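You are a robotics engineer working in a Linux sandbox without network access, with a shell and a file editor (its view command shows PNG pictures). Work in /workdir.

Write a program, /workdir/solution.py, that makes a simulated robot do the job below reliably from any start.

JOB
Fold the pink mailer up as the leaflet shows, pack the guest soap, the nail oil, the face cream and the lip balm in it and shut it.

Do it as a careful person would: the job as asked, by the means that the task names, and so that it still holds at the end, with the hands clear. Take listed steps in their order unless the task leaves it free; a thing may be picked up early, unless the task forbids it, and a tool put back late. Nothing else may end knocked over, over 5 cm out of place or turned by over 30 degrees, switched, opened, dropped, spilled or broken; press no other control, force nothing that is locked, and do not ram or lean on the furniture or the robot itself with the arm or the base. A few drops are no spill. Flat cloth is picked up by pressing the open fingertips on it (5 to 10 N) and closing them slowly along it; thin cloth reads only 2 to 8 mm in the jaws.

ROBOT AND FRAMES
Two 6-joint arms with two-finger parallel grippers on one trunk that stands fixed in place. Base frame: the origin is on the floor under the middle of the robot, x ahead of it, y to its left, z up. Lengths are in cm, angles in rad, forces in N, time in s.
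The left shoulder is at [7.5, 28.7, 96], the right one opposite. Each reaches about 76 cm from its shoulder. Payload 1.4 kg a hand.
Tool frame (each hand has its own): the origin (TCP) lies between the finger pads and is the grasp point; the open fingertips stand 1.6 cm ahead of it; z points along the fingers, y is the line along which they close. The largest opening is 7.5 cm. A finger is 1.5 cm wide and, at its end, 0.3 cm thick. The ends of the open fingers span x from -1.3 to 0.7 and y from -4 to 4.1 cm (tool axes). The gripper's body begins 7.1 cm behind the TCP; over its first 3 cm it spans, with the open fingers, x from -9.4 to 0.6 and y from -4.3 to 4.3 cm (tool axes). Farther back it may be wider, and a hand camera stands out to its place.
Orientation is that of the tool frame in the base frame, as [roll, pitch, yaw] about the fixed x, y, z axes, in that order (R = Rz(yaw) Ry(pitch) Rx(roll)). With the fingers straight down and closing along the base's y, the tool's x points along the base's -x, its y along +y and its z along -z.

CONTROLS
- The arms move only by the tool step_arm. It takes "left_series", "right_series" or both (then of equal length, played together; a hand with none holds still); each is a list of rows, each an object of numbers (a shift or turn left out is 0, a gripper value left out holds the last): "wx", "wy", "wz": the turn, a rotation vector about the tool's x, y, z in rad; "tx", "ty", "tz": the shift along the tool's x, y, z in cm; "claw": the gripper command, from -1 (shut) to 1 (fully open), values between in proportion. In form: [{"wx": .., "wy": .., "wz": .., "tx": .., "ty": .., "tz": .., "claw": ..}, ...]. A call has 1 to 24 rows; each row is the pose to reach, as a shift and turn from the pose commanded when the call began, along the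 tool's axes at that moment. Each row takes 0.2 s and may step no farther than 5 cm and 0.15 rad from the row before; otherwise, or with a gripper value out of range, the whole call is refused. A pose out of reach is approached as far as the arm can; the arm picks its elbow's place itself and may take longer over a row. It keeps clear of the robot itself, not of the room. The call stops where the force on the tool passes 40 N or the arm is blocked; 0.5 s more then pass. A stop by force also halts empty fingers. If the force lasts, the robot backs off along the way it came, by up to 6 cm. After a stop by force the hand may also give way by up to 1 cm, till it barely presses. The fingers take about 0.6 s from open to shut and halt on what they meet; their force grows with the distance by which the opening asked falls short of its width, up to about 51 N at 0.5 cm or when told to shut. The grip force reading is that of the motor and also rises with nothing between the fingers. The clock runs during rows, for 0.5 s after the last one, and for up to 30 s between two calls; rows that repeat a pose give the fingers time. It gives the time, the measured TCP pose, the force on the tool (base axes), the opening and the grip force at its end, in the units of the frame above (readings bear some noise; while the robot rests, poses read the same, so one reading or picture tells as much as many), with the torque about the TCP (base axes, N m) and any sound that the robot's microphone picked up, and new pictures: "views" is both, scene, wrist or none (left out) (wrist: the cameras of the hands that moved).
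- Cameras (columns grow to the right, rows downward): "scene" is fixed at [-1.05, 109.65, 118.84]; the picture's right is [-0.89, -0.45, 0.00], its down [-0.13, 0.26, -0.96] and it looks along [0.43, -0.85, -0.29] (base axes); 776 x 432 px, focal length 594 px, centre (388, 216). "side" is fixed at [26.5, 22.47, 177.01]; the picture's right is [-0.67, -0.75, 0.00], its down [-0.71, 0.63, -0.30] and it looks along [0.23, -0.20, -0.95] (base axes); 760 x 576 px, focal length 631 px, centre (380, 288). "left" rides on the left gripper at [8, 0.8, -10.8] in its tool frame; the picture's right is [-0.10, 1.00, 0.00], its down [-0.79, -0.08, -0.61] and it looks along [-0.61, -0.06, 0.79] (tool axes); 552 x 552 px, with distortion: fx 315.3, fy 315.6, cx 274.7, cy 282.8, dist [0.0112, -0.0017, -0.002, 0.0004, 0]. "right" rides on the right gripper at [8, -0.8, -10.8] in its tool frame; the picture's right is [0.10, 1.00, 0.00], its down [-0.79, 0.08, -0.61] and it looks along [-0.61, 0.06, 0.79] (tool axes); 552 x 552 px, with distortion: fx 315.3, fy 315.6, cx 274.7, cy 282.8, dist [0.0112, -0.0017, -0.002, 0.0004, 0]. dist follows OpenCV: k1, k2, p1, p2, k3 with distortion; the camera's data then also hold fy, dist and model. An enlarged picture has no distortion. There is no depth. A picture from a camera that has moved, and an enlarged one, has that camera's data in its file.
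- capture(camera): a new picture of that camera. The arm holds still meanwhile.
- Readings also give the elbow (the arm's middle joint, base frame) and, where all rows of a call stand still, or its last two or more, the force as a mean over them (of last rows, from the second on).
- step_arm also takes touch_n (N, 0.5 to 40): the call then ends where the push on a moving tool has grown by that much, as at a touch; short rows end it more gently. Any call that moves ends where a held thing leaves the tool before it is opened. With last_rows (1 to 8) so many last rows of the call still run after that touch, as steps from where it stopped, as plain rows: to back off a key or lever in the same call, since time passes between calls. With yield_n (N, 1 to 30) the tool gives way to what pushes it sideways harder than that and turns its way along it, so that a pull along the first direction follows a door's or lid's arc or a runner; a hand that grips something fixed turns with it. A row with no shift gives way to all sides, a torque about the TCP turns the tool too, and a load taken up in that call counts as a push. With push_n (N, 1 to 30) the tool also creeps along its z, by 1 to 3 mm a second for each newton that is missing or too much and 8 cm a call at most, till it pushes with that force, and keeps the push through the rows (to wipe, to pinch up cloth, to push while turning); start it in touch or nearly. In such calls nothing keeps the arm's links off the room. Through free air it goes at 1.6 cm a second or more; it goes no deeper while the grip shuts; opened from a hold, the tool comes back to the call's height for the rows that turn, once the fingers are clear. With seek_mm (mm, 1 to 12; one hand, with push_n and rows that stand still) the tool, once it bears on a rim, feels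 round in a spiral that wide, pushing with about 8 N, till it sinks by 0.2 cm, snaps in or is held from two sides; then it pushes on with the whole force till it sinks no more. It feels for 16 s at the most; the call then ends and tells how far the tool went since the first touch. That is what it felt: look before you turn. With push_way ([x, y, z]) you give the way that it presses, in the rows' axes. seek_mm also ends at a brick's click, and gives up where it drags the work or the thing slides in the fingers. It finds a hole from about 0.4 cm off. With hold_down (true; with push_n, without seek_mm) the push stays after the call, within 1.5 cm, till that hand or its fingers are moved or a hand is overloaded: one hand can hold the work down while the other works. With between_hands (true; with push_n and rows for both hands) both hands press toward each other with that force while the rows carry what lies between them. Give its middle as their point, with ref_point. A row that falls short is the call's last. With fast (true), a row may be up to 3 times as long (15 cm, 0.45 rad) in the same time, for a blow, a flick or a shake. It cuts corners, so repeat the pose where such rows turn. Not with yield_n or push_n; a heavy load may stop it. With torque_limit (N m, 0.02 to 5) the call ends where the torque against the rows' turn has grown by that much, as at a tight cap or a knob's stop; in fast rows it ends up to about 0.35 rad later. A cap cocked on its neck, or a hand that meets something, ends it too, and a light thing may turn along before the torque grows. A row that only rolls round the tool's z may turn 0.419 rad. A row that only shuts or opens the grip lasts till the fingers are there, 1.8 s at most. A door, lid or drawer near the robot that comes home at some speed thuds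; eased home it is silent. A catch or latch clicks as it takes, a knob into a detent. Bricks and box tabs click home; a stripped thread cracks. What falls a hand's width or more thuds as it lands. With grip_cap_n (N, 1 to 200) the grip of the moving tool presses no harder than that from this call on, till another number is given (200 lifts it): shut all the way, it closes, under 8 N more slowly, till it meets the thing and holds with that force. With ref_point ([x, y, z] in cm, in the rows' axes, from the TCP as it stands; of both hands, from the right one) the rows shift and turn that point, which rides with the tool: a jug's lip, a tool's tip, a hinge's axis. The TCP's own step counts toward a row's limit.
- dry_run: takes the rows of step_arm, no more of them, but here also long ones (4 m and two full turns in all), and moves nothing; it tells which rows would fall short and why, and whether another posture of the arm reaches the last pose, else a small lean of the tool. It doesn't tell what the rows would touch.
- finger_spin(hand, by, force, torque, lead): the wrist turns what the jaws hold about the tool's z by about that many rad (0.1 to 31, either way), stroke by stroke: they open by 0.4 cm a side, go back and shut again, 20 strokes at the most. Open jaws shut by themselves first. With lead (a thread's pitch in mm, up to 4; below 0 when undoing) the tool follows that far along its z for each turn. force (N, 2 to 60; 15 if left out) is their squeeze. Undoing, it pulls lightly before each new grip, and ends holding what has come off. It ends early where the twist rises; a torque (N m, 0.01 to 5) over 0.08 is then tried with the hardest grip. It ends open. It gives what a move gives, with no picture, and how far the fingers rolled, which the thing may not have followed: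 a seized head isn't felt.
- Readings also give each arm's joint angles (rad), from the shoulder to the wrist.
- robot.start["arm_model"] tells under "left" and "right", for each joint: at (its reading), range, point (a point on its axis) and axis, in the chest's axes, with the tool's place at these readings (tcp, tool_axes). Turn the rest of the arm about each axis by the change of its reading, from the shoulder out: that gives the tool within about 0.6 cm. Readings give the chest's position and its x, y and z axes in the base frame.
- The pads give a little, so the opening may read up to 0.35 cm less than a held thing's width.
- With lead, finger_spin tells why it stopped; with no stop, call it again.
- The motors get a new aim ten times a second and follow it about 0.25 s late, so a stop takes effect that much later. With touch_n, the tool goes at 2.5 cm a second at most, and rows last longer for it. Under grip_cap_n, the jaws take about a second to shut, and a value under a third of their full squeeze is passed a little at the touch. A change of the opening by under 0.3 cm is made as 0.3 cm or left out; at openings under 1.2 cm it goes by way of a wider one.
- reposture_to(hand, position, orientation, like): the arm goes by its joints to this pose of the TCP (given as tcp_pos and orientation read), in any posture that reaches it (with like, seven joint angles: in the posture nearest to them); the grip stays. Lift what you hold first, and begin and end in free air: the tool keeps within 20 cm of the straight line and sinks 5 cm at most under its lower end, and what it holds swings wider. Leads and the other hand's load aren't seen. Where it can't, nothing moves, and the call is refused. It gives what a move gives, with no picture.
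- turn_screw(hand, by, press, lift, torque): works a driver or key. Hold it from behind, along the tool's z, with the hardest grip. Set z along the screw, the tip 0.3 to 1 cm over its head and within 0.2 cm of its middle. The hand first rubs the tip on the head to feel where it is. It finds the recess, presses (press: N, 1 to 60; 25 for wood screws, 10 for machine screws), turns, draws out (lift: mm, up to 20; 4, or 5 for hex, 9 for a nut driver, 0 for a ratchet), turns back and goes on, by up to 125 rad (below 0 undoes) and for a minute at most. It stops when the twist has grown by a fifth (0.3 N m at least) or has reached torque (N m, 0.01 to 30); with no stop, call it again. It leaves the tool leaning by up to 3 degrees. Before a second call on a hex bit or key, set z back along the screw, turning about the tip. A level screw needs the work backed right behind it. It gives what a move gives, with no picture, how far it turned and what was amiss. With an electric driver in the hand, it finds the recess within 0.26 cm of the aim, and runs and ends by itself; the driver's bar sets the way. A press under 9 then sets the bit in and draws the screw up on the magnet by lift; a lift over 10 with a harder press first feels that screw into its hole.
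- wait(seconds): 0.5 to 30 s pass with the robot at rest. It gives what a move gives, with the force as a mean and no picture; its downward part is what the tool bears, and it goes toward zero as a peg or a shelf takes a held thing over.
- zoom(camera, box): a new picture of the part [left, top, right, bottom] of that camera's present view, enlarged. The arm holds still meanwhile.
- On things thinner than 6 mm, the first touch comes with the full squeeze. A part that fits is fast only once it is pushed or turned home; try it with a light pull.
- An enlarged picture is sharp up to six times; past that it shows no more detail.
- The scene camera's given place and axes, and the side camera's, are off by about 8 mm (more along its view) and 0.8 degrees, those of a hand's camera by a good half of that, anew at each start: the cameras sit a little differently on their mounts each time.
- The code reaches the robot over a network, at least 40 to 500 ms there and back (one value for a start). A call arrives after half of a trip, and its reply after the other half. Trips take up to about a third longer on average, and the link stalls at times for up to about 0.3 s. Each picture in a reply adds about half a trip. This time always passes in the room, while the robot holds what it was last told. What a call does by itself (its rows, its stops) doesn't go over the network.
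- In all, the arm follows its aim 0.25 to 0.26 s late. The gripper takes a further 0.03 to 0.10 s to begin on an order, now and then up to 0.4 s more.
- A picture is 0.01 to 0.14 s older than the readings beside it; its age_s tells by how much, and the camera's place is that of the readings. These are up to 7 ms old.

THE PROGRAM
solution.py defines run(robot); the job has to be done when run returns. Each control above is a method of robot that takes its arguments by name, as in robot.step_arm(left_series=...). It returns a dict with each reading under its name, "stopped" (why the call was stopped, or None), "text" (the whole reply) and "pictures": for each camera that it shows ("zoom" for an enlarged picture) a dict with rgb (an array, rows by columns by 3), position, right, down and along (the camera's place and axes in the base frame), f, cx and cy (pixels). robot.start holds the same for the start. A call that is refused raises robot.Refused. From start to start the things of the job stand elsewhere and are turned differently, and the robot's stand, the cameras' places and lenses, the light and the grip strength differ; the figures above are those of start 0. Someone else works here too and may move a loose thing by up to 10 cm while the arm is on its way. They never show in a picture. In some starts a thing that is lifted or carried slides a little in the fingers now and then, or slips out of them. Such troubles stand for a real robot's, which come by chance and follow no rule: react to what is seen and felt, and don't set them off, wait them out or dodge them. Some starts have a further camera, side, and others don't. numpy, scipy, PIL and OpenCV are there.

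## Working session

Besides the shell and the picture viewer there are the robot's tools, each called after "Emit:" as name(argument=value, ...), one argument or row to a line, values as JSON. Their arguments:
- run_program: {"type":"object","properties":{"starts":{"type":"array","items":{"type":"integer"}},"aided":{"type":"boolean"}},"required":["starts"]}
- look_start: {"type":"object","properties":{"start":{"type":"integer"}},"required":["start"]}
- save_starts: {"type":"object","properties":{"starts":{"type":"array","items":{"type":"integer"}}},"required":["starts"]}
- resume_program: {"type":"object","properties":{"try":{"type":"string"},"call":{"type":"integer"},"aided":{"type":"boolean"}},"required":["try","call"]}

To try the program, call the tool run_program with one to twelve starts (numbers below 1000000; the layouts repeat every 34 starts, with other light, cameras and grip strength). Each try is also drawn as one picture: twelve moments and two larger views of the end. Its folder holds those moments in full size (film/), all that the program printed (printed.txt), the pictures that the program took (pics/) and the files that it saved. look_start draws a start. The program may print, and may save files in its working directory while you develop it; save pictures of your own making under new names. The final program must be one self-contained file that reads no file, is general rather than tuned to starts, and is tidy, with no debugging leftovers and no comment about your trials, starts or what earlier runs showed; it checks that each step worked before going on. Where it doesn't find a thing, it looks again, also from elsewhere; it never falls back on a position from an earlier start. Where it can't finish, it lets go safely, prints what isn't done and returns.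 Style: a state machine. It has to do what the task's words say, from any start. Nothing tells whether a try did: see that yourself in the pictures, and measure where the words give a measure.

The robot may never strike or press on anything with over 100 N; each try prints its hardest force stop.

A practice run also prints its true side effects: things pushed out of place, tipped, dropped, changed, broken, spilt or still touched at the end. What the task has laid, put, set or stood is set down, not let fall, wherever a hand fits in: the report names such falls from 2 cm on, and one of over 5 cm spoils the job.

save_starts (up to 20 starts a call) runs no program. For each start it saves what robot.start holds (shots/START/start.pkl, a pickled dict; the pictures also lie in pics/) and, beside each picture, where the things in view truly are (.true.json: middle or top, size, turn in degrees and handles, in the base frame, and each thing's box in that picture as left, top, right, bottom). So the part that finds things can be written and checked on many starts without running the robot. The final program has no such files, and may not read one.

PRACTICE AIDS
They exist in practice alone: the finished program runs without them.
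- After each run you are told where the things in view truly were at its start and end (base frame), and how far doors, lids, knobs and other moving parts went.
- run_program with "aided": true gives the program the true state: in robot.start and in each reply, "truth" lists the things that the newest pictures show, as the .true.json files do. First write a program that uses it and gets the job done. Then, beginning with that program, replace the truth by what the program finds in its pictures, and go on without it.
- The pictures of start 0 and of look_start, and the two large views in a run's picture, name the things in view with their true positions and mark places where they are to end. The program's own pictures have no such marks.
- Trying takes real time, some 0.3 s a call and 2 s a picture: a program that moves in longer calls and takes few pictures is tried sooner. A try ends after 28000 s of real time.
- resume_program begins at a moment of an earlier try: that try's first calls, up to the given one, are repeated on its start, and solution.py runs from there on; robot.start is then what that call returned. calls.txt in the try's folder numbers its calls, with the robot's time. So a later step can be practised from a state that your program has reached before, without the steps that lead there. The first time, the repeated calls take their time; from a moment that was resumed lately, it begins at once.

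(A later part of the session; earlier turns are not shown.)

```bash
cd /workdir && wc -l src/*.py && cat src/i_pack.py
```

```text
   217 src/a_base.py
   169 src/b_box.py
   364 src/c_vision.py
    77 src/c_wares.py
   133 src/d_room.py
   260 src/e_rig.py
   601 src/f_strokes.py
   166 src/g_plan.py
   324 src/h_bench.py
   227 src/i_pack.py
   209 src/j_job.py
  2747 total


# ---------------------------------------------------------------- packing

GENTLY, FIRMLY = 8.0, 200.0  # N in a grip
RELEASE = 1.0  # how far the fingers open to let go


@dataclasses.dataclass
class Grips:
    """Ways to take a good: the tool's poses in its frame, the widths in the jaws, and their merits for each hand."""
    poses: np.ndarray
    widths: np.ndarray
    merits: dict


def goods_gaps(goods, balls, radii):
    return np.min([(good.distance(balls) - radii).min(-1) for good in goods] + [np.full(balls.shape[:-2], 9.0)], 0)


def putting_in(mailer, random, good, grips, packed):
    """The cartons are set down across the middle of the box, the jars at its ends. Each way has a spot and a grip."""
    chosen = random.choice(np.flatnonzero(np.isfinite(np.max(list(grips.merits.values()), 0))), 40000)
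    either, turned = random.choice([-1, 1], (2, len(chosen)))
    if good.round:
        u, v = random.uniform(-0.7, 1.3, len(chosen)), either * random.uniform(5.0, 5.5, len(chosen))
        yaws = random.normal(90 * turned, 12) * DEG - np.arctan2(grips.poses[chosen, 0, 1], -grips.poses[chosen, 1, 1])
    else:
        u, v = either * random.uniform(1.2, 2.6, len(chosen)) + 0.2, random.uniform(-0.15, 0.15, len(chosen))
        yaws = random.normal(90 * turned, 3) * DEG

    def vacant(spots):
        rims = apply(spots, good.rim() * [1, 1, 0])
        return (rims[..., 0].min(1) > -3.8) & (goods_gaps(packed, rims, 0) > 0.6)

    def finger_gaps(poses, openings):
        return goods_gaps(packed, hand_balls(poses, openings), HAND_BALLS[:, 3])

    spots = shift(u, v, CARD) @ turn(EZ, yaws)
    fits = in_batches(vacant, spots)
    stroke = Stroke(mailer, random, fits.sum(), held=False, behind=0.0, pace=0.6)
    stroke.spots, stroke.grips = spots[fits], chosen[fits]
    stroke.suits = {hand: merits[stroke.grips] for hand, merits in grips.merits.items()}
    tilt, widths = stroke.between(0, 14 * DEG), grips.widths[stroke.grips]
    tilted = shift(u[fits], v[fits], CARD + 1.7 * tilt) @ turn(EY, -tilt) @ turn(EZ, yaws[fits])
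    poses = tilted @ grips.poses[stroke.grips]
    stroke.costs += tilt / 2
    for height, spread in ((7.3, 0), (3.5, 0), (0, 0), (0, RELEASE), (3.5, RELEASE), (7.3, RELEASE)):
        stroke.add(pose=shift(-0.2 * max(height - 3.5, 0), 0, height) @ poses, opening=widths + spread)
    stroke.gaps = np.minimum(stroke.gaps, 3 * in_batches(finger_gaps, poses, widths + RELEASE))
    return stroke


class Packer:
    """Finds the goods and puts them in the box."""

    def __init__(self, bench):
        self.bench, self.rig, self.goods = bench, bench.rig, list_goods()

    def outside(self, but=None):
        """The goods that are known to lie outside the box."""
        return [good for good in self.goods if good is not but and good.pose is not None and not good.packed]

    def in_box(self, places):
        return panel_at(apply(inv(self.bench.mailer.pose), places)) == NAMES.index('base')

    def foot(self, places):
        """The height of what a good would stand on at these places."""
        return np.where(self.in_box(places), CARD, np.where(self.rig.room.free[grid_cells(places)], 0.0, BOARD))

    def haunts(self, good):
        """Where to look for a good: where it was, on the board, in the box, and then ever farther around."""
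        room, box = self.rig.room, apply(self.bench.mailer.pose, spot(0, [0, -4.5, 4.5], 0))
        first = room.board if good.pose is None else good.pose[:3, 3]
        others = GRID[24:70:15, 20:115:15][room.depth[24:70:15, 20:115:15] > 0]
        others = others[np.argsort(np.linalg.norm(others - first, axis=1))]
        return [first, (first + box[0]) / 2, *box, room.board, *others]

    def sight(self, good, view, near, radius):
        """Where a view shows a good, and how well; off the table or on tall things, it is something else."""
        pose, match = good.find(view, near, radius, self.foot, self.rig.random)
        return pose, match * (0 <= self.rig.room.heights[grid_cells(pose[:3, 3])] < 8)

    def locate(self, good):
        """Looks until two views agree on where a good lies; other goods that show are noted too."""
        rig, bench = self.rig, self.bench
        for (enough, border), target in itertools.product(((0.82, 10), (0.76, -8), (0.68, 25)), self.haunts(good)):
            hand = 'right' if target[1] < border else 'left'
            bench.park(OTHER[hand])
            with contextlib.suppress(Trouble):
                rig.face(hand, target, 29, bench.shapes(hand))
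                view = rig.view(hand)
                found = {other: self.sight(other, view, target, 19) for other in self.goods if not other.packed}
                for other, (pose, match) in found.items():
                    if match > 0.82 and not self.in_box(pose[None, :3, 3])[0]:
                        other.pose = pose
                pose, match = found[good]
                if match > enough - 0.15:
                    rig.face(hand, pose[:3, 3], 21, bench.shapes(hand))
                    pose, match = self.sight(good, rig.view(hand), pose[:3, 3], 2)
                    if match > enough:
                        good.packed = self.in_box(pose[None, :3, 3])[0]
                        good.pose = inv(bench.mailer.pose) @ pose if good.packed else pose
                        return rig.room.set_heights(rig.room.heights, self.outside())
        raise Trouble(f'the {good.name} is not to be seen')

    def grips(self, good, count=1200):
        """Grips with the pads on a good's sides, rated for where it lies."""
        random = self.rig.random
        quarter, pitch = random.integers(0, 4, count), random.uniform(-56, 35, count)
        heading = 90 * quarter + good.round * random.uniform(0, 90, count)
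        poses = turn(EZ, heading * DEG) @ hand_pose(spot(-0.15 - pitch / 70, 0, 0.45), 0, 0, pitch)
        merits = {}
        for hand, arm in self.rig.arms.items():
            q = arm.model.joints(shift(z=[0, 5.5]) @ (good.pose @ poses)[:, None])
            balls = np.nan_to_num(arm_balls(arm.model, q, WIDE))
            above = np.where(BEHIND_TIP < 9, balls[..., 2] - BALL_RADII - TABLE, self.rig.room.gaps(balls))
            room = np.minimum(above.min(-1) + 1, self.rig.room.body_gap(balls))
            things = goods_gaps([self.bench.mailer, *self.outside(good)], balls, BALL_RADII)
            merits[hand] = worth([(ease(q, 0.6).min(1) - 0.04) / 0.2, room.min(1) / 1.5, (things.min(1) - 0.3) / 1.5])
        return Grips(poses, np.array(good.size)[1 - quarter % 2], merits)

    def take(self, good, hand, grip, width):
        """Takes a good and lifts it, after a last look from just above."""
        rig, arm = self.rig, self.rig.arms[hand]
        self.bench.park(OTHER[hand])
        rig.travel(hand, arm.model.joints(shift(z=5.5) @ good.pose @ grip), WIDE, self.bench.shapes(hand))
        pose, match = self.sight(good, rig.view(hand), good.pose[:3, 3], 2)
        change = as_six(inv(good.pose) @ pose)
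        change[5] = 0 if good.round else wrap(2 * change[5]) / 2
        if match < 0.55 or np.linalg.norm(change * [1, 1, 0, 0, 0, 5]) > 1.5:
            raise Trouble(f'the {good.name} has been moved')
        good.pose = good.pose @ nudge(change)
        self.bench.follow(hand, shift(z=[5, 4, 3, 2.2, 1.4, 0.7, 0.2, 0, 0]) @ good.pose @ grip, WIDE)
        rig.grip(hand, 0.0, GENTLY)
        arm.load = apply(inv(grip), np.r_[good.rim(), good.rim() * [1, 1, 0]])
        self.check_hold(good, hand, width)
        self.bench.follow(hand, shift(z=[0.4, 1, 2, 3, 4, 5, 5.5]) @ good.pose @ grip, 0.0)
        self.check_hold(good, hand, width)

    def check_hold(self, good, hand, width):
        if abs(self.rig.arms[hand].jaws - width + 0.1) > 0.5:
            raise Trouble(f'the {good.name} is not in the {hand} hand')

    def set_down(self, hand, down, up):
        """Lowers what a hand holds, lets go of it and rises; tells whether it was still in the hand."""
        arm = self.rig.arms[hand]
        self.bench.follow(hand, np.r_[down, shift(z=[-0.2, -0.2]) @ down[-1]], 0.0)
        width, arm.load = arm.jaws, None
        self.rig.grip(hand, min(width + RELEASE, WIDE), GENTLY)
        self.bench.follow(hand, up, arm.opening)
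        self.rig.grip(hand, min(arm.opening + 0.4, WIDE), FIRMLY)
        return width > 1

    def put_at(self, good, hand, grip, pose):
        """Sets a good down on the table or the board."""
        down = shift(z=np.r_[5.5:0:-0.7, 0]) @ pose @ grip
        self.rig.travel(hand, self.rig.arms[hand].model.joints(down[0]), 0.0, self.bench.shapes(hand))
        self.set_down(hand, down, down[::-1])
        good.pose = pose

    @contextlib.contextmanager
    def holding(self, good, hand, grip, width):
        """Takes a good; on any trouble, it is put back if the hand still has it."""
        arm = self.rig.arms[hand]
        try:
            self.take(good, hand, grip, width)
            yield
        except Trouble:
            if arm.load is not None and arm.jaws > 1 and tip_of(arm.pose)[2] > TABLE + 3:
                self.put_at(good, hand, grip, good.pose)
            elif arm.load is not None:
                self.set_down(hand, shift(z=[0.2]) @ arm.pose, shift(z=np.arange(1.0, 7)) @ arm.pose)
            raise

    def relay(self, good, grips):
        """Sets a good down on the bare table where both hands can take it in many ways."""
        room, random = self.rig.room, self.rig.random
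        hand = max(SIDE, key=lambda hand: grips.merits[hand].max())
        best = grips.merits[hand].argmax()
        places = random.uniform([28, -30, -np.pi], [52, 5, np.pi], (3000, 3))
        poses = on_table(places)
        q = self.rig.arms[hand].model.joints(shift(z=[0, 5.5]) @ (poses @ grips.poses[best])[:, None])
        balls = np.nan_to_num(arm_balls(self.rig.arms[hand].model, q, WIDE))
        things = [self.bench.mailer, *self.outside(good)]
        gaps = np.min([room.gaps(balls).min(-1) + 1, room.body_gap(balls), goods_gaps(things, balls, BALL_RADII)], 0)
        bare = (room.near[(5, *grid_cells(places))] <= 0) * (room.depth[grid_cells(places)] - 5)
        apart = goods_gaps(things, poses[:, None, :3, 3], 4)
        scores = worth([ease(q).min(1) / 0.3, gaps.min(1) / 1.5, bare, apart / 6]) + grips.merits[hand][best]
        scores -= np.linalg.norm(places[:, :2] - [44, -12], axis=1) / 40
        if not np.isfinite(scores.max()):
            raise Trouble(f'the {good.name} is out of reach')
        with self.holding(good, hand, grips.poses[best], grips.widths[best]):
            self.put_at(good, hand, grips.poses[best], poses[scores.argmax()])

    def make_room(self, good):
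        """Moves the mailer away from a good that no hand can get at."""
        mailer = self.bench.mailer
        places = mailer.place + self.rig.random.normal(0, [8, 12, 0.2], (400, 3))
        now, *then = cdist(np.r_[[mailer.place], places][:, :2], good.pose[None, :2, 3])[:, 0]
        places = places[(then > now + 8) & self.rig.room.takes(mailer, places)]
        if now > 28 or not self.bench.move(sorted(places, key=lambda place: np.linalg.norm(place - mailer.place))):
            raise Trouble(f'the {good.name} is out of reach')

    def pack(self, good):
        """Puts a good in the box, or first brings the two to where that can be done."""
        bench = self.bench
        self.locate(good)
        if good.packed:
            return
        grips = self.grips(good)
        if not np.isfinite(list(grips.merits.values())).any():
            return self.make_room(good)
        stroke = putting_in(bench.mailer, self.rig.random, good, grips, [other for other in self.goods if other.packed])
        before, plan = bench.mailer, bench.prepare(stroke, -1.3)
        if plan is not None:
            grip = stroke.grips[plan.way]
            down, up = (bench.placed([stroke.leg(plan.way, k) for k in keys])[0] for keys in ((1, 2), (4, 5)))
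            with self.holding(good, plan.hand, grips.poses[grip], grips.widths[grip]):
                bench.approach(plan.hand, bench.mailer.pose @ stroke.keys[0].pose[None, plan.way], 0.0)
                bench.confirm(plan.hand)
                self.check_hold(good, plan.hand, grips.widths[grip])
                good.packed = self.set_down(plan.hand, down, up)
            good.pose = stroke.spots[plan.way] if good.packed else bench.mailer.pose @ stroke.spots[plan.way]
            self.rig.room.set_heights(self.rig.room.heights, self.outside(good))
        elif bench.mailer is before:
            self.relay(good, grips)
```

```bash
cd /workdir && python dev/sum.py 080 28 | tail -40; cat rs.sh mk.sh; cat dev/ld.py
```

```text
drag > 75  (51 23 -5) 
drag > 85  (54 22 -20) 
   (x2 more)
T:108 hands cannot get at mailer; > 112  
turning_page drag > 123  (51 21 -39) 
[l-0.92 @123] > 144  front=60 back=33
front [l-0.06 @144] > 161  front=80
back carry > 172  (44 23 16) lfe=3
[l-0.49 @172] > 191  back=79
ear l front ear [l-0.44 @191] > 204  front=76 lfe=88
ear l back ear carry > 215  (47 23 39) 
[l-0.86 @215] > 229  back=75 lbe=83
ear r front ear carry > 240  (46 24 20) 
[r-0.16 @240] > 254  rfe=88
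ear r back ear carry > 267  (48 30 -32) 
[r-0.88 @267] > 282  rbe=85
tilting l [l-0.24 @282] > 293  lo=27
tilting r [l-0.03 @293] > 305  ro=27
rolls l carry > 317  (45 16 8) back=68
[l-1.39 @317] <click, click> > 362  front=91 back=88 lbe=6 lo=49 rbe=90 ro=90 lt=52 li=55 rt=93 ri=86 ERR lt+17 li-16 rt+13
ridge r [r-0.10 @362] > 380   ERR lt+19 li-17
ridge l [l-0.43 @380] > 395  lfe=92 lbe=82 lt=60 ERR lt+14 li-14 rfe-5
roll l [l-1.06 @395] > 414  (45 13 7) lt=55 li=61 ERR lt+9 li-10
ridge l [l-0.39 @414] > 429  lt=62 li=55 ERR lt+6 li-7
roll l [l-1.08 @429] <click, click> > 448  lbe=85 lo=90 lt=93 li=86 ERR lt+13 rfe-5
ridge l [l-0.27 @448] > 463   ERR rfe-7
pack guest soap locate T:468 guest soap is out of reach; > 472  
pack guest soap locate T:477 guest soap is out of reach; > 481  
   (x3 more)
pack guest soap locate T:513 guest soap is out of reach; > 517  lw=3
pack guest soap locate T:522 guest soap is out of reach; > 526  
pack guest soap locate T:531 guest soap is out of reach; > 535  
   (x5 more)
pack guest soap locate T:585 guest soap is out of reach; > 589  lw=3
pack guest soap locate T:594 guest soap is out of reach; > 598  
pack guest soap locate T:603 guest soap is out of reach; > 607  lw=3
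pack guest soap locate T:612 guest soap is out of reach; > 616  
pack guest soap locate T:621 guest soap is out of reach; > 625  
   (x6 more)
pack guest soap locate T:684 guest soap is out of reach; END 685 1969.8 clicks 4 cpu 417 {'left': array([0.
#!/bin/bash
# ./rs.sh "RUN:CALL RUN:CALL" file...   builds a solution.py that resumes from one of these checkpoints
cd /workdir; L=$1; shift; ./mk.sh dev/x.py "$@"; echo "CK=[" >> solution.py
for k in $L; do echo "r'''$(cat runs/${k%:*}/ck$(printf %03d ${k#*:}).txt)'''," >> solution.py; done; echo "]" >> solution.py
#!/bin/bash
cd /workdir; cat src/[a-j]_*.py dev/dbg.py "$@" > solution.py
# exec this: load(run_start, n) gives a job without a robot (offline planning)
import glob,sys,os
exec(compile(''.join(open(f).read() for f in sorted(glob.glob('/workdir/src/[a-j]_*.py'))+['/workdir/dev/dbg.py','/workdir/dev/x.py']),'sol','exec')); log.echo=True
def load(run,n=None):
    f=sorted(glob.glob(f'/workdir/runs/{run}/ck*.txt'))[0] if n is None else f'/workdir/runs/{run}/ck{n:03d}.txt'
    d=pickle.loads(zlib.decompress(base64.b85decode(open(f).read()))); job=_unflat(d['job'],{}); rig=job.rig
    rig.random=np.random.default_rng(1); rig.room.depth=rig.room.depth.astype(float); rig.room.set_heights(rig.room.heights.astype(float)); rig.room.__dict__.setdefault('body_front',16.6)
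    job.bench.attempts=collections.defaultdict(list); rig.robot=type('R',(),dict(n=0,t=0,twin=1))(); DEV['job']=job; return job
def room_pic(job,extra=()):
    r=job.rig.room; im=cv2.applyColorMap(np.clip((r.heights+5)*7,0,255).astype(np.uint8),cv2.COLORMAP_JET); im=cv2.resize(im,None,fx=4,fy=4,interpolation=cv2.INTER_NEAREST)
    for m,c in [(job.bench.mailer,(255,0,255))]+[(m,(255,255,255)) for m in extra]:
        for F,o in zip(m.frames(),OUTLINES): cv2.polylines(im,[np.round((apply(F,o)[:,1::-1]+[70.5,.5])*4).astype(np.int32)],True,c)
    return np.ascontiguousarray(im[::-1,::-1])
```

```bash
cd /workdir && ls runs/080_start28 | head -40 && cat src/a_base.py src/d_room.py
```

```text
calls.txt
ck063.txt
ck075.txt
ck085.txt
ck097.txt
ck108.txt
ck112.txt
ck123.txt
ck144.txt
ck161.txt
ck172.txt
ck191.txt
ck204.txt
ck215.txt
ck229.txt
ck240.txt
ck254.txt
ck267.txt
ck282.txt
ck293.txt
ck305.txt
ck317.txt
ck362.txt
ck380.txt
ck395.txt
ck414.txt
ck429.txt
ck448.txt
ck463.txt
ck472.txt
ck481.txt
ck490.txt
ck499.txt
ck508.txt
ck517.txt
ck526.txt
ck535.txt
ck544.txt
ck553.txt
ck562.txt
"""Folds the pink mailer, packs the four things in it and shuts it.

Lengths are in cm. A pose is a 4x4 matrix. The mailer's own frame has its origin in the middle
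of its base, u from the front wall to the back wall, v to the left and z up from the table.
"""
import collections
import contextlib
import dataclasses
import functools
import itertools
import re

import cv2
import numpy as np
from scipy import ndimage
from scipy.spatial import ConvexHull
from scipy.spatial.distance import cdist
from scipy.spatial.transform import Rotation

# ---------------------------------------------------------------- geometry

EX, EY, EZ = np.eye(3)
DEG = np.pi / 180
TABLE = 74.0


def shift(x=0.0, y=0.0, z=0.0):
    """The pose (or stack of poses) of a pure shift."""
    x, y, z = np.broadcast_arrays(x, y, z)
    pose = np.tile(np.eye(4), x.shape + (1, 1))
    pose[..., 0, 3], pose[..., 1, 3], pose[..., 2, 3] = x, y, z
    return pose


def turn(axis, angle):
    """The pose (or stack of poses) of a turn about a unit axis through the origin."""
    x, y, z = axis
    cross = np.array([[0, -z, y, 0], [z, 0, -x, 0], [-y, x, 0, 0], [0, 0, 0, 0]], float)
    angle = np.asarray(angle, float)[..., None, None]
    return np.eye(4) + np.sin(angle) * cross + (1 - np.cos(angle)) * (cross @ cross)


def nudge(six):
    """The pose of a shift and a rotation vector."""
    pose = shift(*six[:3])
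    pose[:3, :3] = Rotation.from_rotvec(six[3:]).as_matrix()
    return pose


def as_six(pose):
    """The shift and rotation vector of a pose (or stack of poses)."""
    return np.concatenate([pose[..., :3, 3], Rotation.from_matrix(pose[..., :3, :3]).as_rotvec()], -1)


def apply(pose, points):
    return points @ np.swapaxes(pose[..., :3, :3], -1, -2) + pose[..., None, :3, 3]


def in_batches(function, *stacks, size=500):
    """Applies a function to long stacks piece by piece, which takes little memory."""
    starts = range(0, max(len(stacks[0]), 1), size)
    return np.concatenate([function(*(stack[k:k + size] for stack in stacks)) for k in starts])


def unit(vectors):
    return vectors / (np.linalg.norm(vectors, axis=-1, keepdims=True) + 1e-12)


def capped(vector, length):
    return unit(vector) * min(np.linalg.norm(vector), length)


def wrap(angle):
    return (angle + np.pi) % (2 * np.pi) - np.pi


def on_table(place):
    """The pose of a place (x, y, yaw) on the table."""
    place = np.asarray(place, float)
    return shift(place[..., 0], place[..., 1], TABLE) @ turn(EZ, place[..., 2])


inv = np.linalg.inv
DOWN = turn(EY, np.pi)


class Trouble(Exception):
    """A step could not be carried out."""


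# ---------------------------------------------------------------- the arms

SIDE = {'left': 1.0, 'right': -1.0}
OTHER = {'left': 'right', 'right': 'left'}
JOINT_LOW = np.array([-2.583, -1.536, 0.42, -1.536, 0.2, -2.059])
JOINT_HIGH = np.array([3.019, 2.059, 2.75, 1.536, 2.94, 2.059])
JOINT_STIFFNESS = np.array([6600, 6600, 7050, 1030, 1030, 850])  # N cm for each rad
UNREAD_GIVE = 0.06  # the share of a joint's give that its motor does not see
UPPER_ARM, FOREARM, FOREARM_RISE, WRIST_LINK = 26.4, 24.5, 6.0, 7.4
WRIST_TO_TCP = np.array([4.4, 0.0, 16.63])
TIP = 1.6
WIDE = 7.5


def link_poses(hand, q):
    """The poses of the six links at joint angles q; the last is the tool's."""
    s = SIDE[hand]
    q = np.moveaxis(np.asarray(q, float), -1, 0)
    steps = (shift(6, 30 * s, 96) @ turn(EZ, -s * q[0]),
             shift(2) @ turn(EY, q[1]),
             shift(z=UPPER_ARM) @ turn(EY, q[2] - np.pi / 2),
             shift(FOREARM, 0, FOREARM_RISE) @ turn(EY, q[3] - np.pi / 2),
             shift(z=-WRIST_LINK) @ turn(EX, s * (q[4] - np.pi / 2)),
             turn(EZ, s * q[5]) @ DOWN @ shift(*WRIST_TO_TCP))
    return list(itertools.accumulate(steps, np.matmul))


def tool_pose(hand, q):
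    return link_poses(hand, q)[-1]


def tip_of(pose):
    return pose[..., :3, 3] + TIP * pose[..., :3, 2]


def joint_angles(hand, pose):
    """Inverse kinematics; NaN where the pose is too far away."""
    s = SIDE[hand]
    wrist = (pose @ shift(*-WRIST_TO_TCP))[..., :3, 3] - [6, 30 * s, 96]
    bearing = np.arctan2(wrist[..., 1], wrist[..., 0])
    m = turn(EZ, -bearing) @ pose @ DOWN
    pitch = np.arctan2(m[..., 0, 2], m[..., 2, 2])
    lean = -np.arcsin(np.clip(m[..., 1, 2], -1, 1))
    roll = np.arctan2(m[..., 1, 0], m[..., 1, 1])
    out = np.hypot(wrist[..., 0], wrist[..., 1]) - 2 + WRIST_LINK * np.sin(pitch)
    up = wrist[..., 2] + WRIST_LINK * np.cos(pitch)
    span, fore = np.hypot(out, up), np.hypot(FOREARM, FOREARM_RISE)
    with np.errstate(invalid='ignore'):
        shoulder = np.arctan2(out, up) - np.arccos((UPPER_ARM**2 + span**2 - fore**2) / (2 * UPPER_ARM * span))
        elbow = np.arccos((span**2 - UPPER_ARM**2 - fore**2) / (2 * UPPER_ARM * fore))
    elbow = elbow + np.arctan2(FOREARM_RISE, FOREARM)
    angles = -s * bearing, shoulder, elbow, pitch - shoulder - elbow + np.pi, s * lean + np.pi / 2, s * roll
    return np.stack(angles, -1)


def joint_room(q):
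    """How far (rad) the joints are from their nearest limit."""
    return np.nan_to_num(np.minimum(q - JOINT_LOW, JOINT_HIGH - q), nan=-9.0).min(-1)


def ease(q, elbow=0.85):
    """Like joint_room, but a stretched arm, which is less exact, counts as a limit too."""
    return np.fmin(joint_room(q), q[..., 2] - elbow)


def gravity_torques(hand, q):
    """The torques (N m) that the arm's weight puts on its joints."""
    links = link_poses(hand, q)
    at = [link[..., :3, 3] for link in links]
    masses = ((1, (at[1] + at[2]) / 2, 1.24), (2, (at[2] + at[3]) / 2, 0.85), (3, (at[3] + at[4]) / 2, 0.46),
              (4, at[4], 0.35), (4, at[4] + 6 * links[5][..., :3, 2], 0.7))
    torques = np.zeros(np.shape(q))
    for j in range(1, 5):
        axis = links[j][..., :3, 1] if j < 4 else SIDE[hand] * links[j][..., :3, 0]
        lever = sum(mass * (middle - at[j]) for link, middle, mass in masses if link >= j)
        torques[..., j] = 0.0981 * (lever[..., 0] * axis[..., 1] - lever[..., 1] * axis[..., 0])
    return torques


def yielding(hand, q, force):
    """How far the soft joints give when the fingertips push with a force (N)."""
    links, s = link_poses(hand, q), SIDE[hand]
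    axes = np.stack([link[..., :3, :3] @ axis for link, axis in zip(links, (-s * EZ, EY, EY, EY, s * EX, -s * EZ))], -2)
    pivots = np.stack([link[..., :3, 3] for link in links[:5] + links[4:5]], -2)
    moves = np.cross(axes, apply(links[5], TIP * EZ[None]) - pivots)
    return (moves * np.asarray(force)[..., None, :]).sum(-1) / JOINT_STIFFNESS


class ArmModel:
    """Where a tool and its camera truly are, given the motors' angles."""

    OFFSET, SAG, PLAY, BACKLASH, FOOT, MOUNT = (slice(k, k + 6) for k in range(0, 36, 6))
    USUAL = np.r_[np.zeros(6), np.array([0, .05, .05, .35, .35, 0, 0, .05, 0, .1, .22, 0,
                                         -.17, -.04, 0, -.04, -.07, -.03]) * DEG, 0, 0, 0, 0, -DEG, 0, np.zeros(6)]
    SPREAD = np.r_[np.array([.4, .7, .7, 2.5, 2, 2, .001, .04, .05, .15, .15, .001, .001, .05, .03, .1, .1, .001,
                             .08, .04, .03, .05, .06, .06]) * DEG,
                   1, .4, .8, .6 * DEG, .6 * DEG, .3 * DEG, .6, .6, .6, .4 * DEG, .4 * DEG, .5 * DEG]

    def __init__(self, hand, camera_mount):
        self.hand = hand
        self.camera_mount = camera_mount
        self.errors = self.USUAL.copy()

    def _foot(self, errors):
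        foot = shift(6, 30 * SIDE[self.hand], 90)
        return foot @ nudge(errors[self.FOOT]) @ inv(foot)

    def _bend(self, q, errors):
        load = gravity_torques(self.hand, q)
        return errors[self.OFFSET] + errors[self.SAG] * load + errors[self.PLAY] * np.tanh(load / 0.1)

    def links(self, q, way=0.0, errors=None):
        errors = self.errors if errors is None else errors
        foot = self._foot(errors)
        return [foot @ link for link in link_poses(self.hand, q + self._bend(q, errors) + errors[self.BACKLASH] * way)]

    def tool(self, q, way=0.0):
        return self.links(q, way)[-1]

    def camera(self, q, way=0.0, errors=None):
        errors = self.errors if errors is None else errors
        return self.links(q, way, errors)[-1] @ self.camera_mount @ nudge(errors[self.MOUNT])

    def joints(self, pose):
        """The motor angles that bring the tool to a true pose."""
        true = joint_angles(self.hand, inv(self._foot(self.errors)) @ pose)
        return true - self._bend(true - self.errors[self.OFFSET], self.errors)


# ---------------------------------------------------------------- keeping clear

def _hand_balls():
    """Balls that cover a hand: x, y, z and radius in the tool frame, and the finger (-1, 0, 1) that carries each."""
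    finger = ((0.15, 0.15, (0.45, -0.45)), (1.0, 0.25, (0.35, -1.1)), (2.0, 0.35, (0.25, -0.75, -1.75)),
              (3.0, 0.52, (0.1, -1.1, -2.3)), (4.0, 0.75, (-0.15, -1.5, -2.95)), (5.5, 1.1, (-0.5, -2.5, -4.5)),
              (7.0, 1.4, (-0.8, -3.2, -5.6, -8.0)))
    balls = [(x, side * radius, TIP - back, radius, side) for back, radius, xs in finger for x in xs
             for side in (-1, 1)]
    balls += [(x, y, -8.3, 1.5, 0) for x in (-1, -4.4, -7.8) for y in (-2.9, 0, 2.9)]
    balls += [(-4.4, 0, -12, 3.0, 0), (-4.4, 0, -16.6, 3.3, 0), (8.7, 0, -11.7, 1.7, 0), (5.5, 0, -11.5, 1.0, 0),
              (2.5, 0, -11.5, 1.0, 0)]
    return np.array(balls)


HAND_BALLS = _hand_balls()
WRIST_BALLS = np.array([(6.7, 0, -7.6, 3.7), (6.4, 0, -4.5, 3.2)])
FOREARM_BALLS = np.array([(25, 0, 5.7, 5.2), (20.5, 0, 5.8, 5.2), (15, 0, 5, 5.7), (9, 0, 4.5, 6.8), (2.5, 0, 4.5, 8.4),
                          (-0.5, 0, 0, 6.8)])
UPPER_BALLS = np.array([(0, 0, 0, 6), (0, 0, 7, 5), (0, 0, 13, 4.5), (0, 0, 19, 4.5)])
BALL_RADII = np.r_[HAND_BALLS[:, 3], WRIST_BALLS[:, 3], FOREARM_BALLS[:, 3], UPPER_BALLS[:, 3]]
BEHIND_TIP = np.r_[TIP - HAND_BALLS[:, 2], [20] * len(WRIST_BALLS), [30] * len(FOREARM_BALLS), [60] * len(UPPER_BALLS)]


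def hand_balls(pose, opening):
    return apply(pose, HAND_BALLS[:, :3] + np.asarray(opening, float)[..., None, None] / 2 * HAND_BALLS[:, 4:] * EY)


def arm_balls(model, q, opening):
    """The middles of the balls that cover an arm."""
    links = model.links(q)
    return np.concatenate([hand_balls(links[5], opening), apply(links[3], WRIST_BALLS[:, :3]),
                           apply(links[2], FOREARM_BALLS[:, :3]), apply(links[1], UPPER_BALLS[:, :3])], -2)


def _outer_balls():
    """Enough of the balls to tell how near two arms are."""
    middles, chosen = hand_balls(np.eye(4), WIDE), []
    for k in np.argsort(-HAND_BALLS[:, 3], kind='stable'):
        if all(np.linalg.norm(middles[k] - middles[j]) + HAND_BALLS[k, 3] - HAND_BALLS[j, 3] > 2.5 for j in chosen):
            chosen.append(k)
    return np.r_[chosen, 0, 1, len(HAND_BALLS):len(BALL_RADII)]


OUTER_BALLS = _outer_balls()


def gap_between(balls, others):
    """For each posture of one arm, its smallest gap to the other arm in any of its postures."""
    balls, others = balls[..., OUTER_BALLS, :], others[..., OUTER_BALLS, :].reshape(-1, 3)
    radii = BALL_RADII[OUTER_BALLS]
    apart = np.unique(np.round(others / 1.5) @ [1e6, 1e3, 1] + np.resize(radii, len(others)) / 10, return_index=True)[1]
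    others, other_radii = others[apart], radii[apart % len(radii)]
    distance = in_batches(lambda some: (cdist(some, others) - other_radii).min(1), balls.reshape(-1, 3))
    return (distance.reshape(balls.shape[:-1]) - radii).min(-1)


def grid_cells(points):
    cell = np.round(np.nan_to_num(points[..., :2]) - GRID[0, 0, :2])
    cell = np.clip(cell, 0, np.array(GRID.shape[:2]) - 1).astype(int)
    return cell[..., 0], cell[..., 1]


class Room:
    """What stands on and around the table, as heights over its grid."""

    def __init__(self):
        self.body_front = 16.6
        self.free = np.zeros(GRID.shape[:2], bool)
        self.set_heights(np.where(GRID[..., 0] > 64, 30.0, 3.5))

    def set_heights(self, heights, goods=()):
        self.heights = heights
        heights = np.max([heights] + [np.where(good.beside(GRID) < 0.5, 3.0, -5) for good in goods], 0)
        self.near = np.array([cv2.dilate(heights.astype(np.float32), disc(radius)) for radius in range(11)])

    def gaps(self, balls):
        """How far each ball is above what lies under it."""
        under = self.near[(np.ceil(BALL_RADII + 0.6).astype(int), *grid_cells(balls))]
        return np.where(BEHIND_TIP > 30, np.inf, balls[..., 2] - BALL_RADII - TABLE - under)

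    def body_gap(self, balls):
        """For each posture of an arm, its smallest gap to the robot's platform, its mast and its own upper arm."""
        x, y, z = np.moveaxis(balls, -1, 0)
        slack = np.select([BEHIND_TIP > 30, BEHIND_TIP == 30], [99, 0.8])
        platform = np.hypot(np.maximum(x - self.body_front, 0), np.maximum(z - 90, 0)) + slack
        shoulder, upward = balls[..., -4:-3, :], unit(balls[..., -1:, :] - balls[..., -4:-3, :])
        along = np.clip(((balls - shoulder) * upward).sum(-1, keepdims=True), 0, UPPER_ARM)
        upper_arm = np.where(BEHIND_TIP < 30, np.linalg.norm(balls - shoulder - along * upward, axis=-1) - 5.5, 99)
        return (np.min([np.hypot(x + 1, y) - 4, platform, upper_arm], 0) - BALL_RADII).min(-1)

    def inset(self, places):
        """For each place, how far the mailer's base would be from the table's front edge."""
        return self.depth[grid_cells(apply(on_table(places), OUTLINES[0]))].min(-1)

    def conflicts(self, mailer, places, margin=2, overhang=4.0):
        """For each place, how many points of the mailer would meet something there or lack the table's support."""
        points = apply(on_table(places) @ inv(mailer.pose), mailer.points()[::5])
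        meets = points[..., 2] < TABLE + 1.2 * self.near[(margin, *grid_cells(points))] - 1
        meets |= (points[..., 0] < 17) & (points[..., 2] > 81)
        return meets.sum(-1) + 20 * (self.inset(places) < -overhang)

    def takes(self, mailer, places):
        """For each place, whether the mailer can lie there with room to spare."""
        return in_batches(lambda some: self.conflicts(mailer, some, 3, 1.0), places) == 0

    def survey(self, views, mailer):
        """Maps the bare table, its front edge and the board from views of the flat blank and its surroundings."""
        blank = panel_at(apply(inv(mailer.pose), GRID)) != 255
        beside = grown(blank, 2) & ~blank
        table, wood = np.zeros((2, *blank.shape))
        for view in views:
            patches, count = ndimage.label(view.bare)
            pixels = view.project(GRID)[0]
            patches = ndimage.map_coordinates(patches, [pixels[..., 1], pixels[..., 0]], order=0)
            table += (patches > 0) & (np.bincount(patches[beside], minlength=count + 1) > 8)[patches]
            wood += view.from_above(view.wood)
        rows = np.flatnonzero((table > 0).any(0))
        ys, nearest = GRID[0, rows, 1], GRID[(table[:, rows] > 0).argmax(0), 0, 0]
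        slopes, starts = np.meshgrid(np.arange(-0.35, 0.35, 0.005), np.arange(12, 45, 0.25))
        behind = nearest - starts[..., None] - slopes[..., None] * ys
        best = ((np.abs(behind) < 0.7).sum(-1) - (behind < -1).sum(-1)).argmax()
        self.depth = GRID[..., 0] - starts.flat[best] - slopes.flat[best] * GRID[..., 1] + 1.0
        self.free = ~grown(~grown((table > 0) | blank, 2), 2) & (self.depth > 0)
        border = grown(self.free, 4) & (self.depth >= 0) & (self.depth < 5)
        self.free |= border & ~grown(opened((wood > 0.5) & (self.depth > 3), 2), 2)
        low = self.free | (self.depth < 28) | grown(ndimage.binary_fill_holes(grown(opened(wood > 0.5, 1), 1)), 3)
        board = ndimage.gaussian_filter(1.0 * ((wood > 0.5) & (self.depth > 2) & ~self.free), 5)
        self.board = GRID.reshape(-1, 3)[np.argmax(board * ndimage.uniform_filter(1.0 * self.free, 45)**2)]
        heights = np.minimum(3.5 + 2 * ndimage.distance_transform_edt(~low), 30)
        self.set_heights(np.where(self.depth < 0, -5, np.where(self.free, 0, heights)))
```

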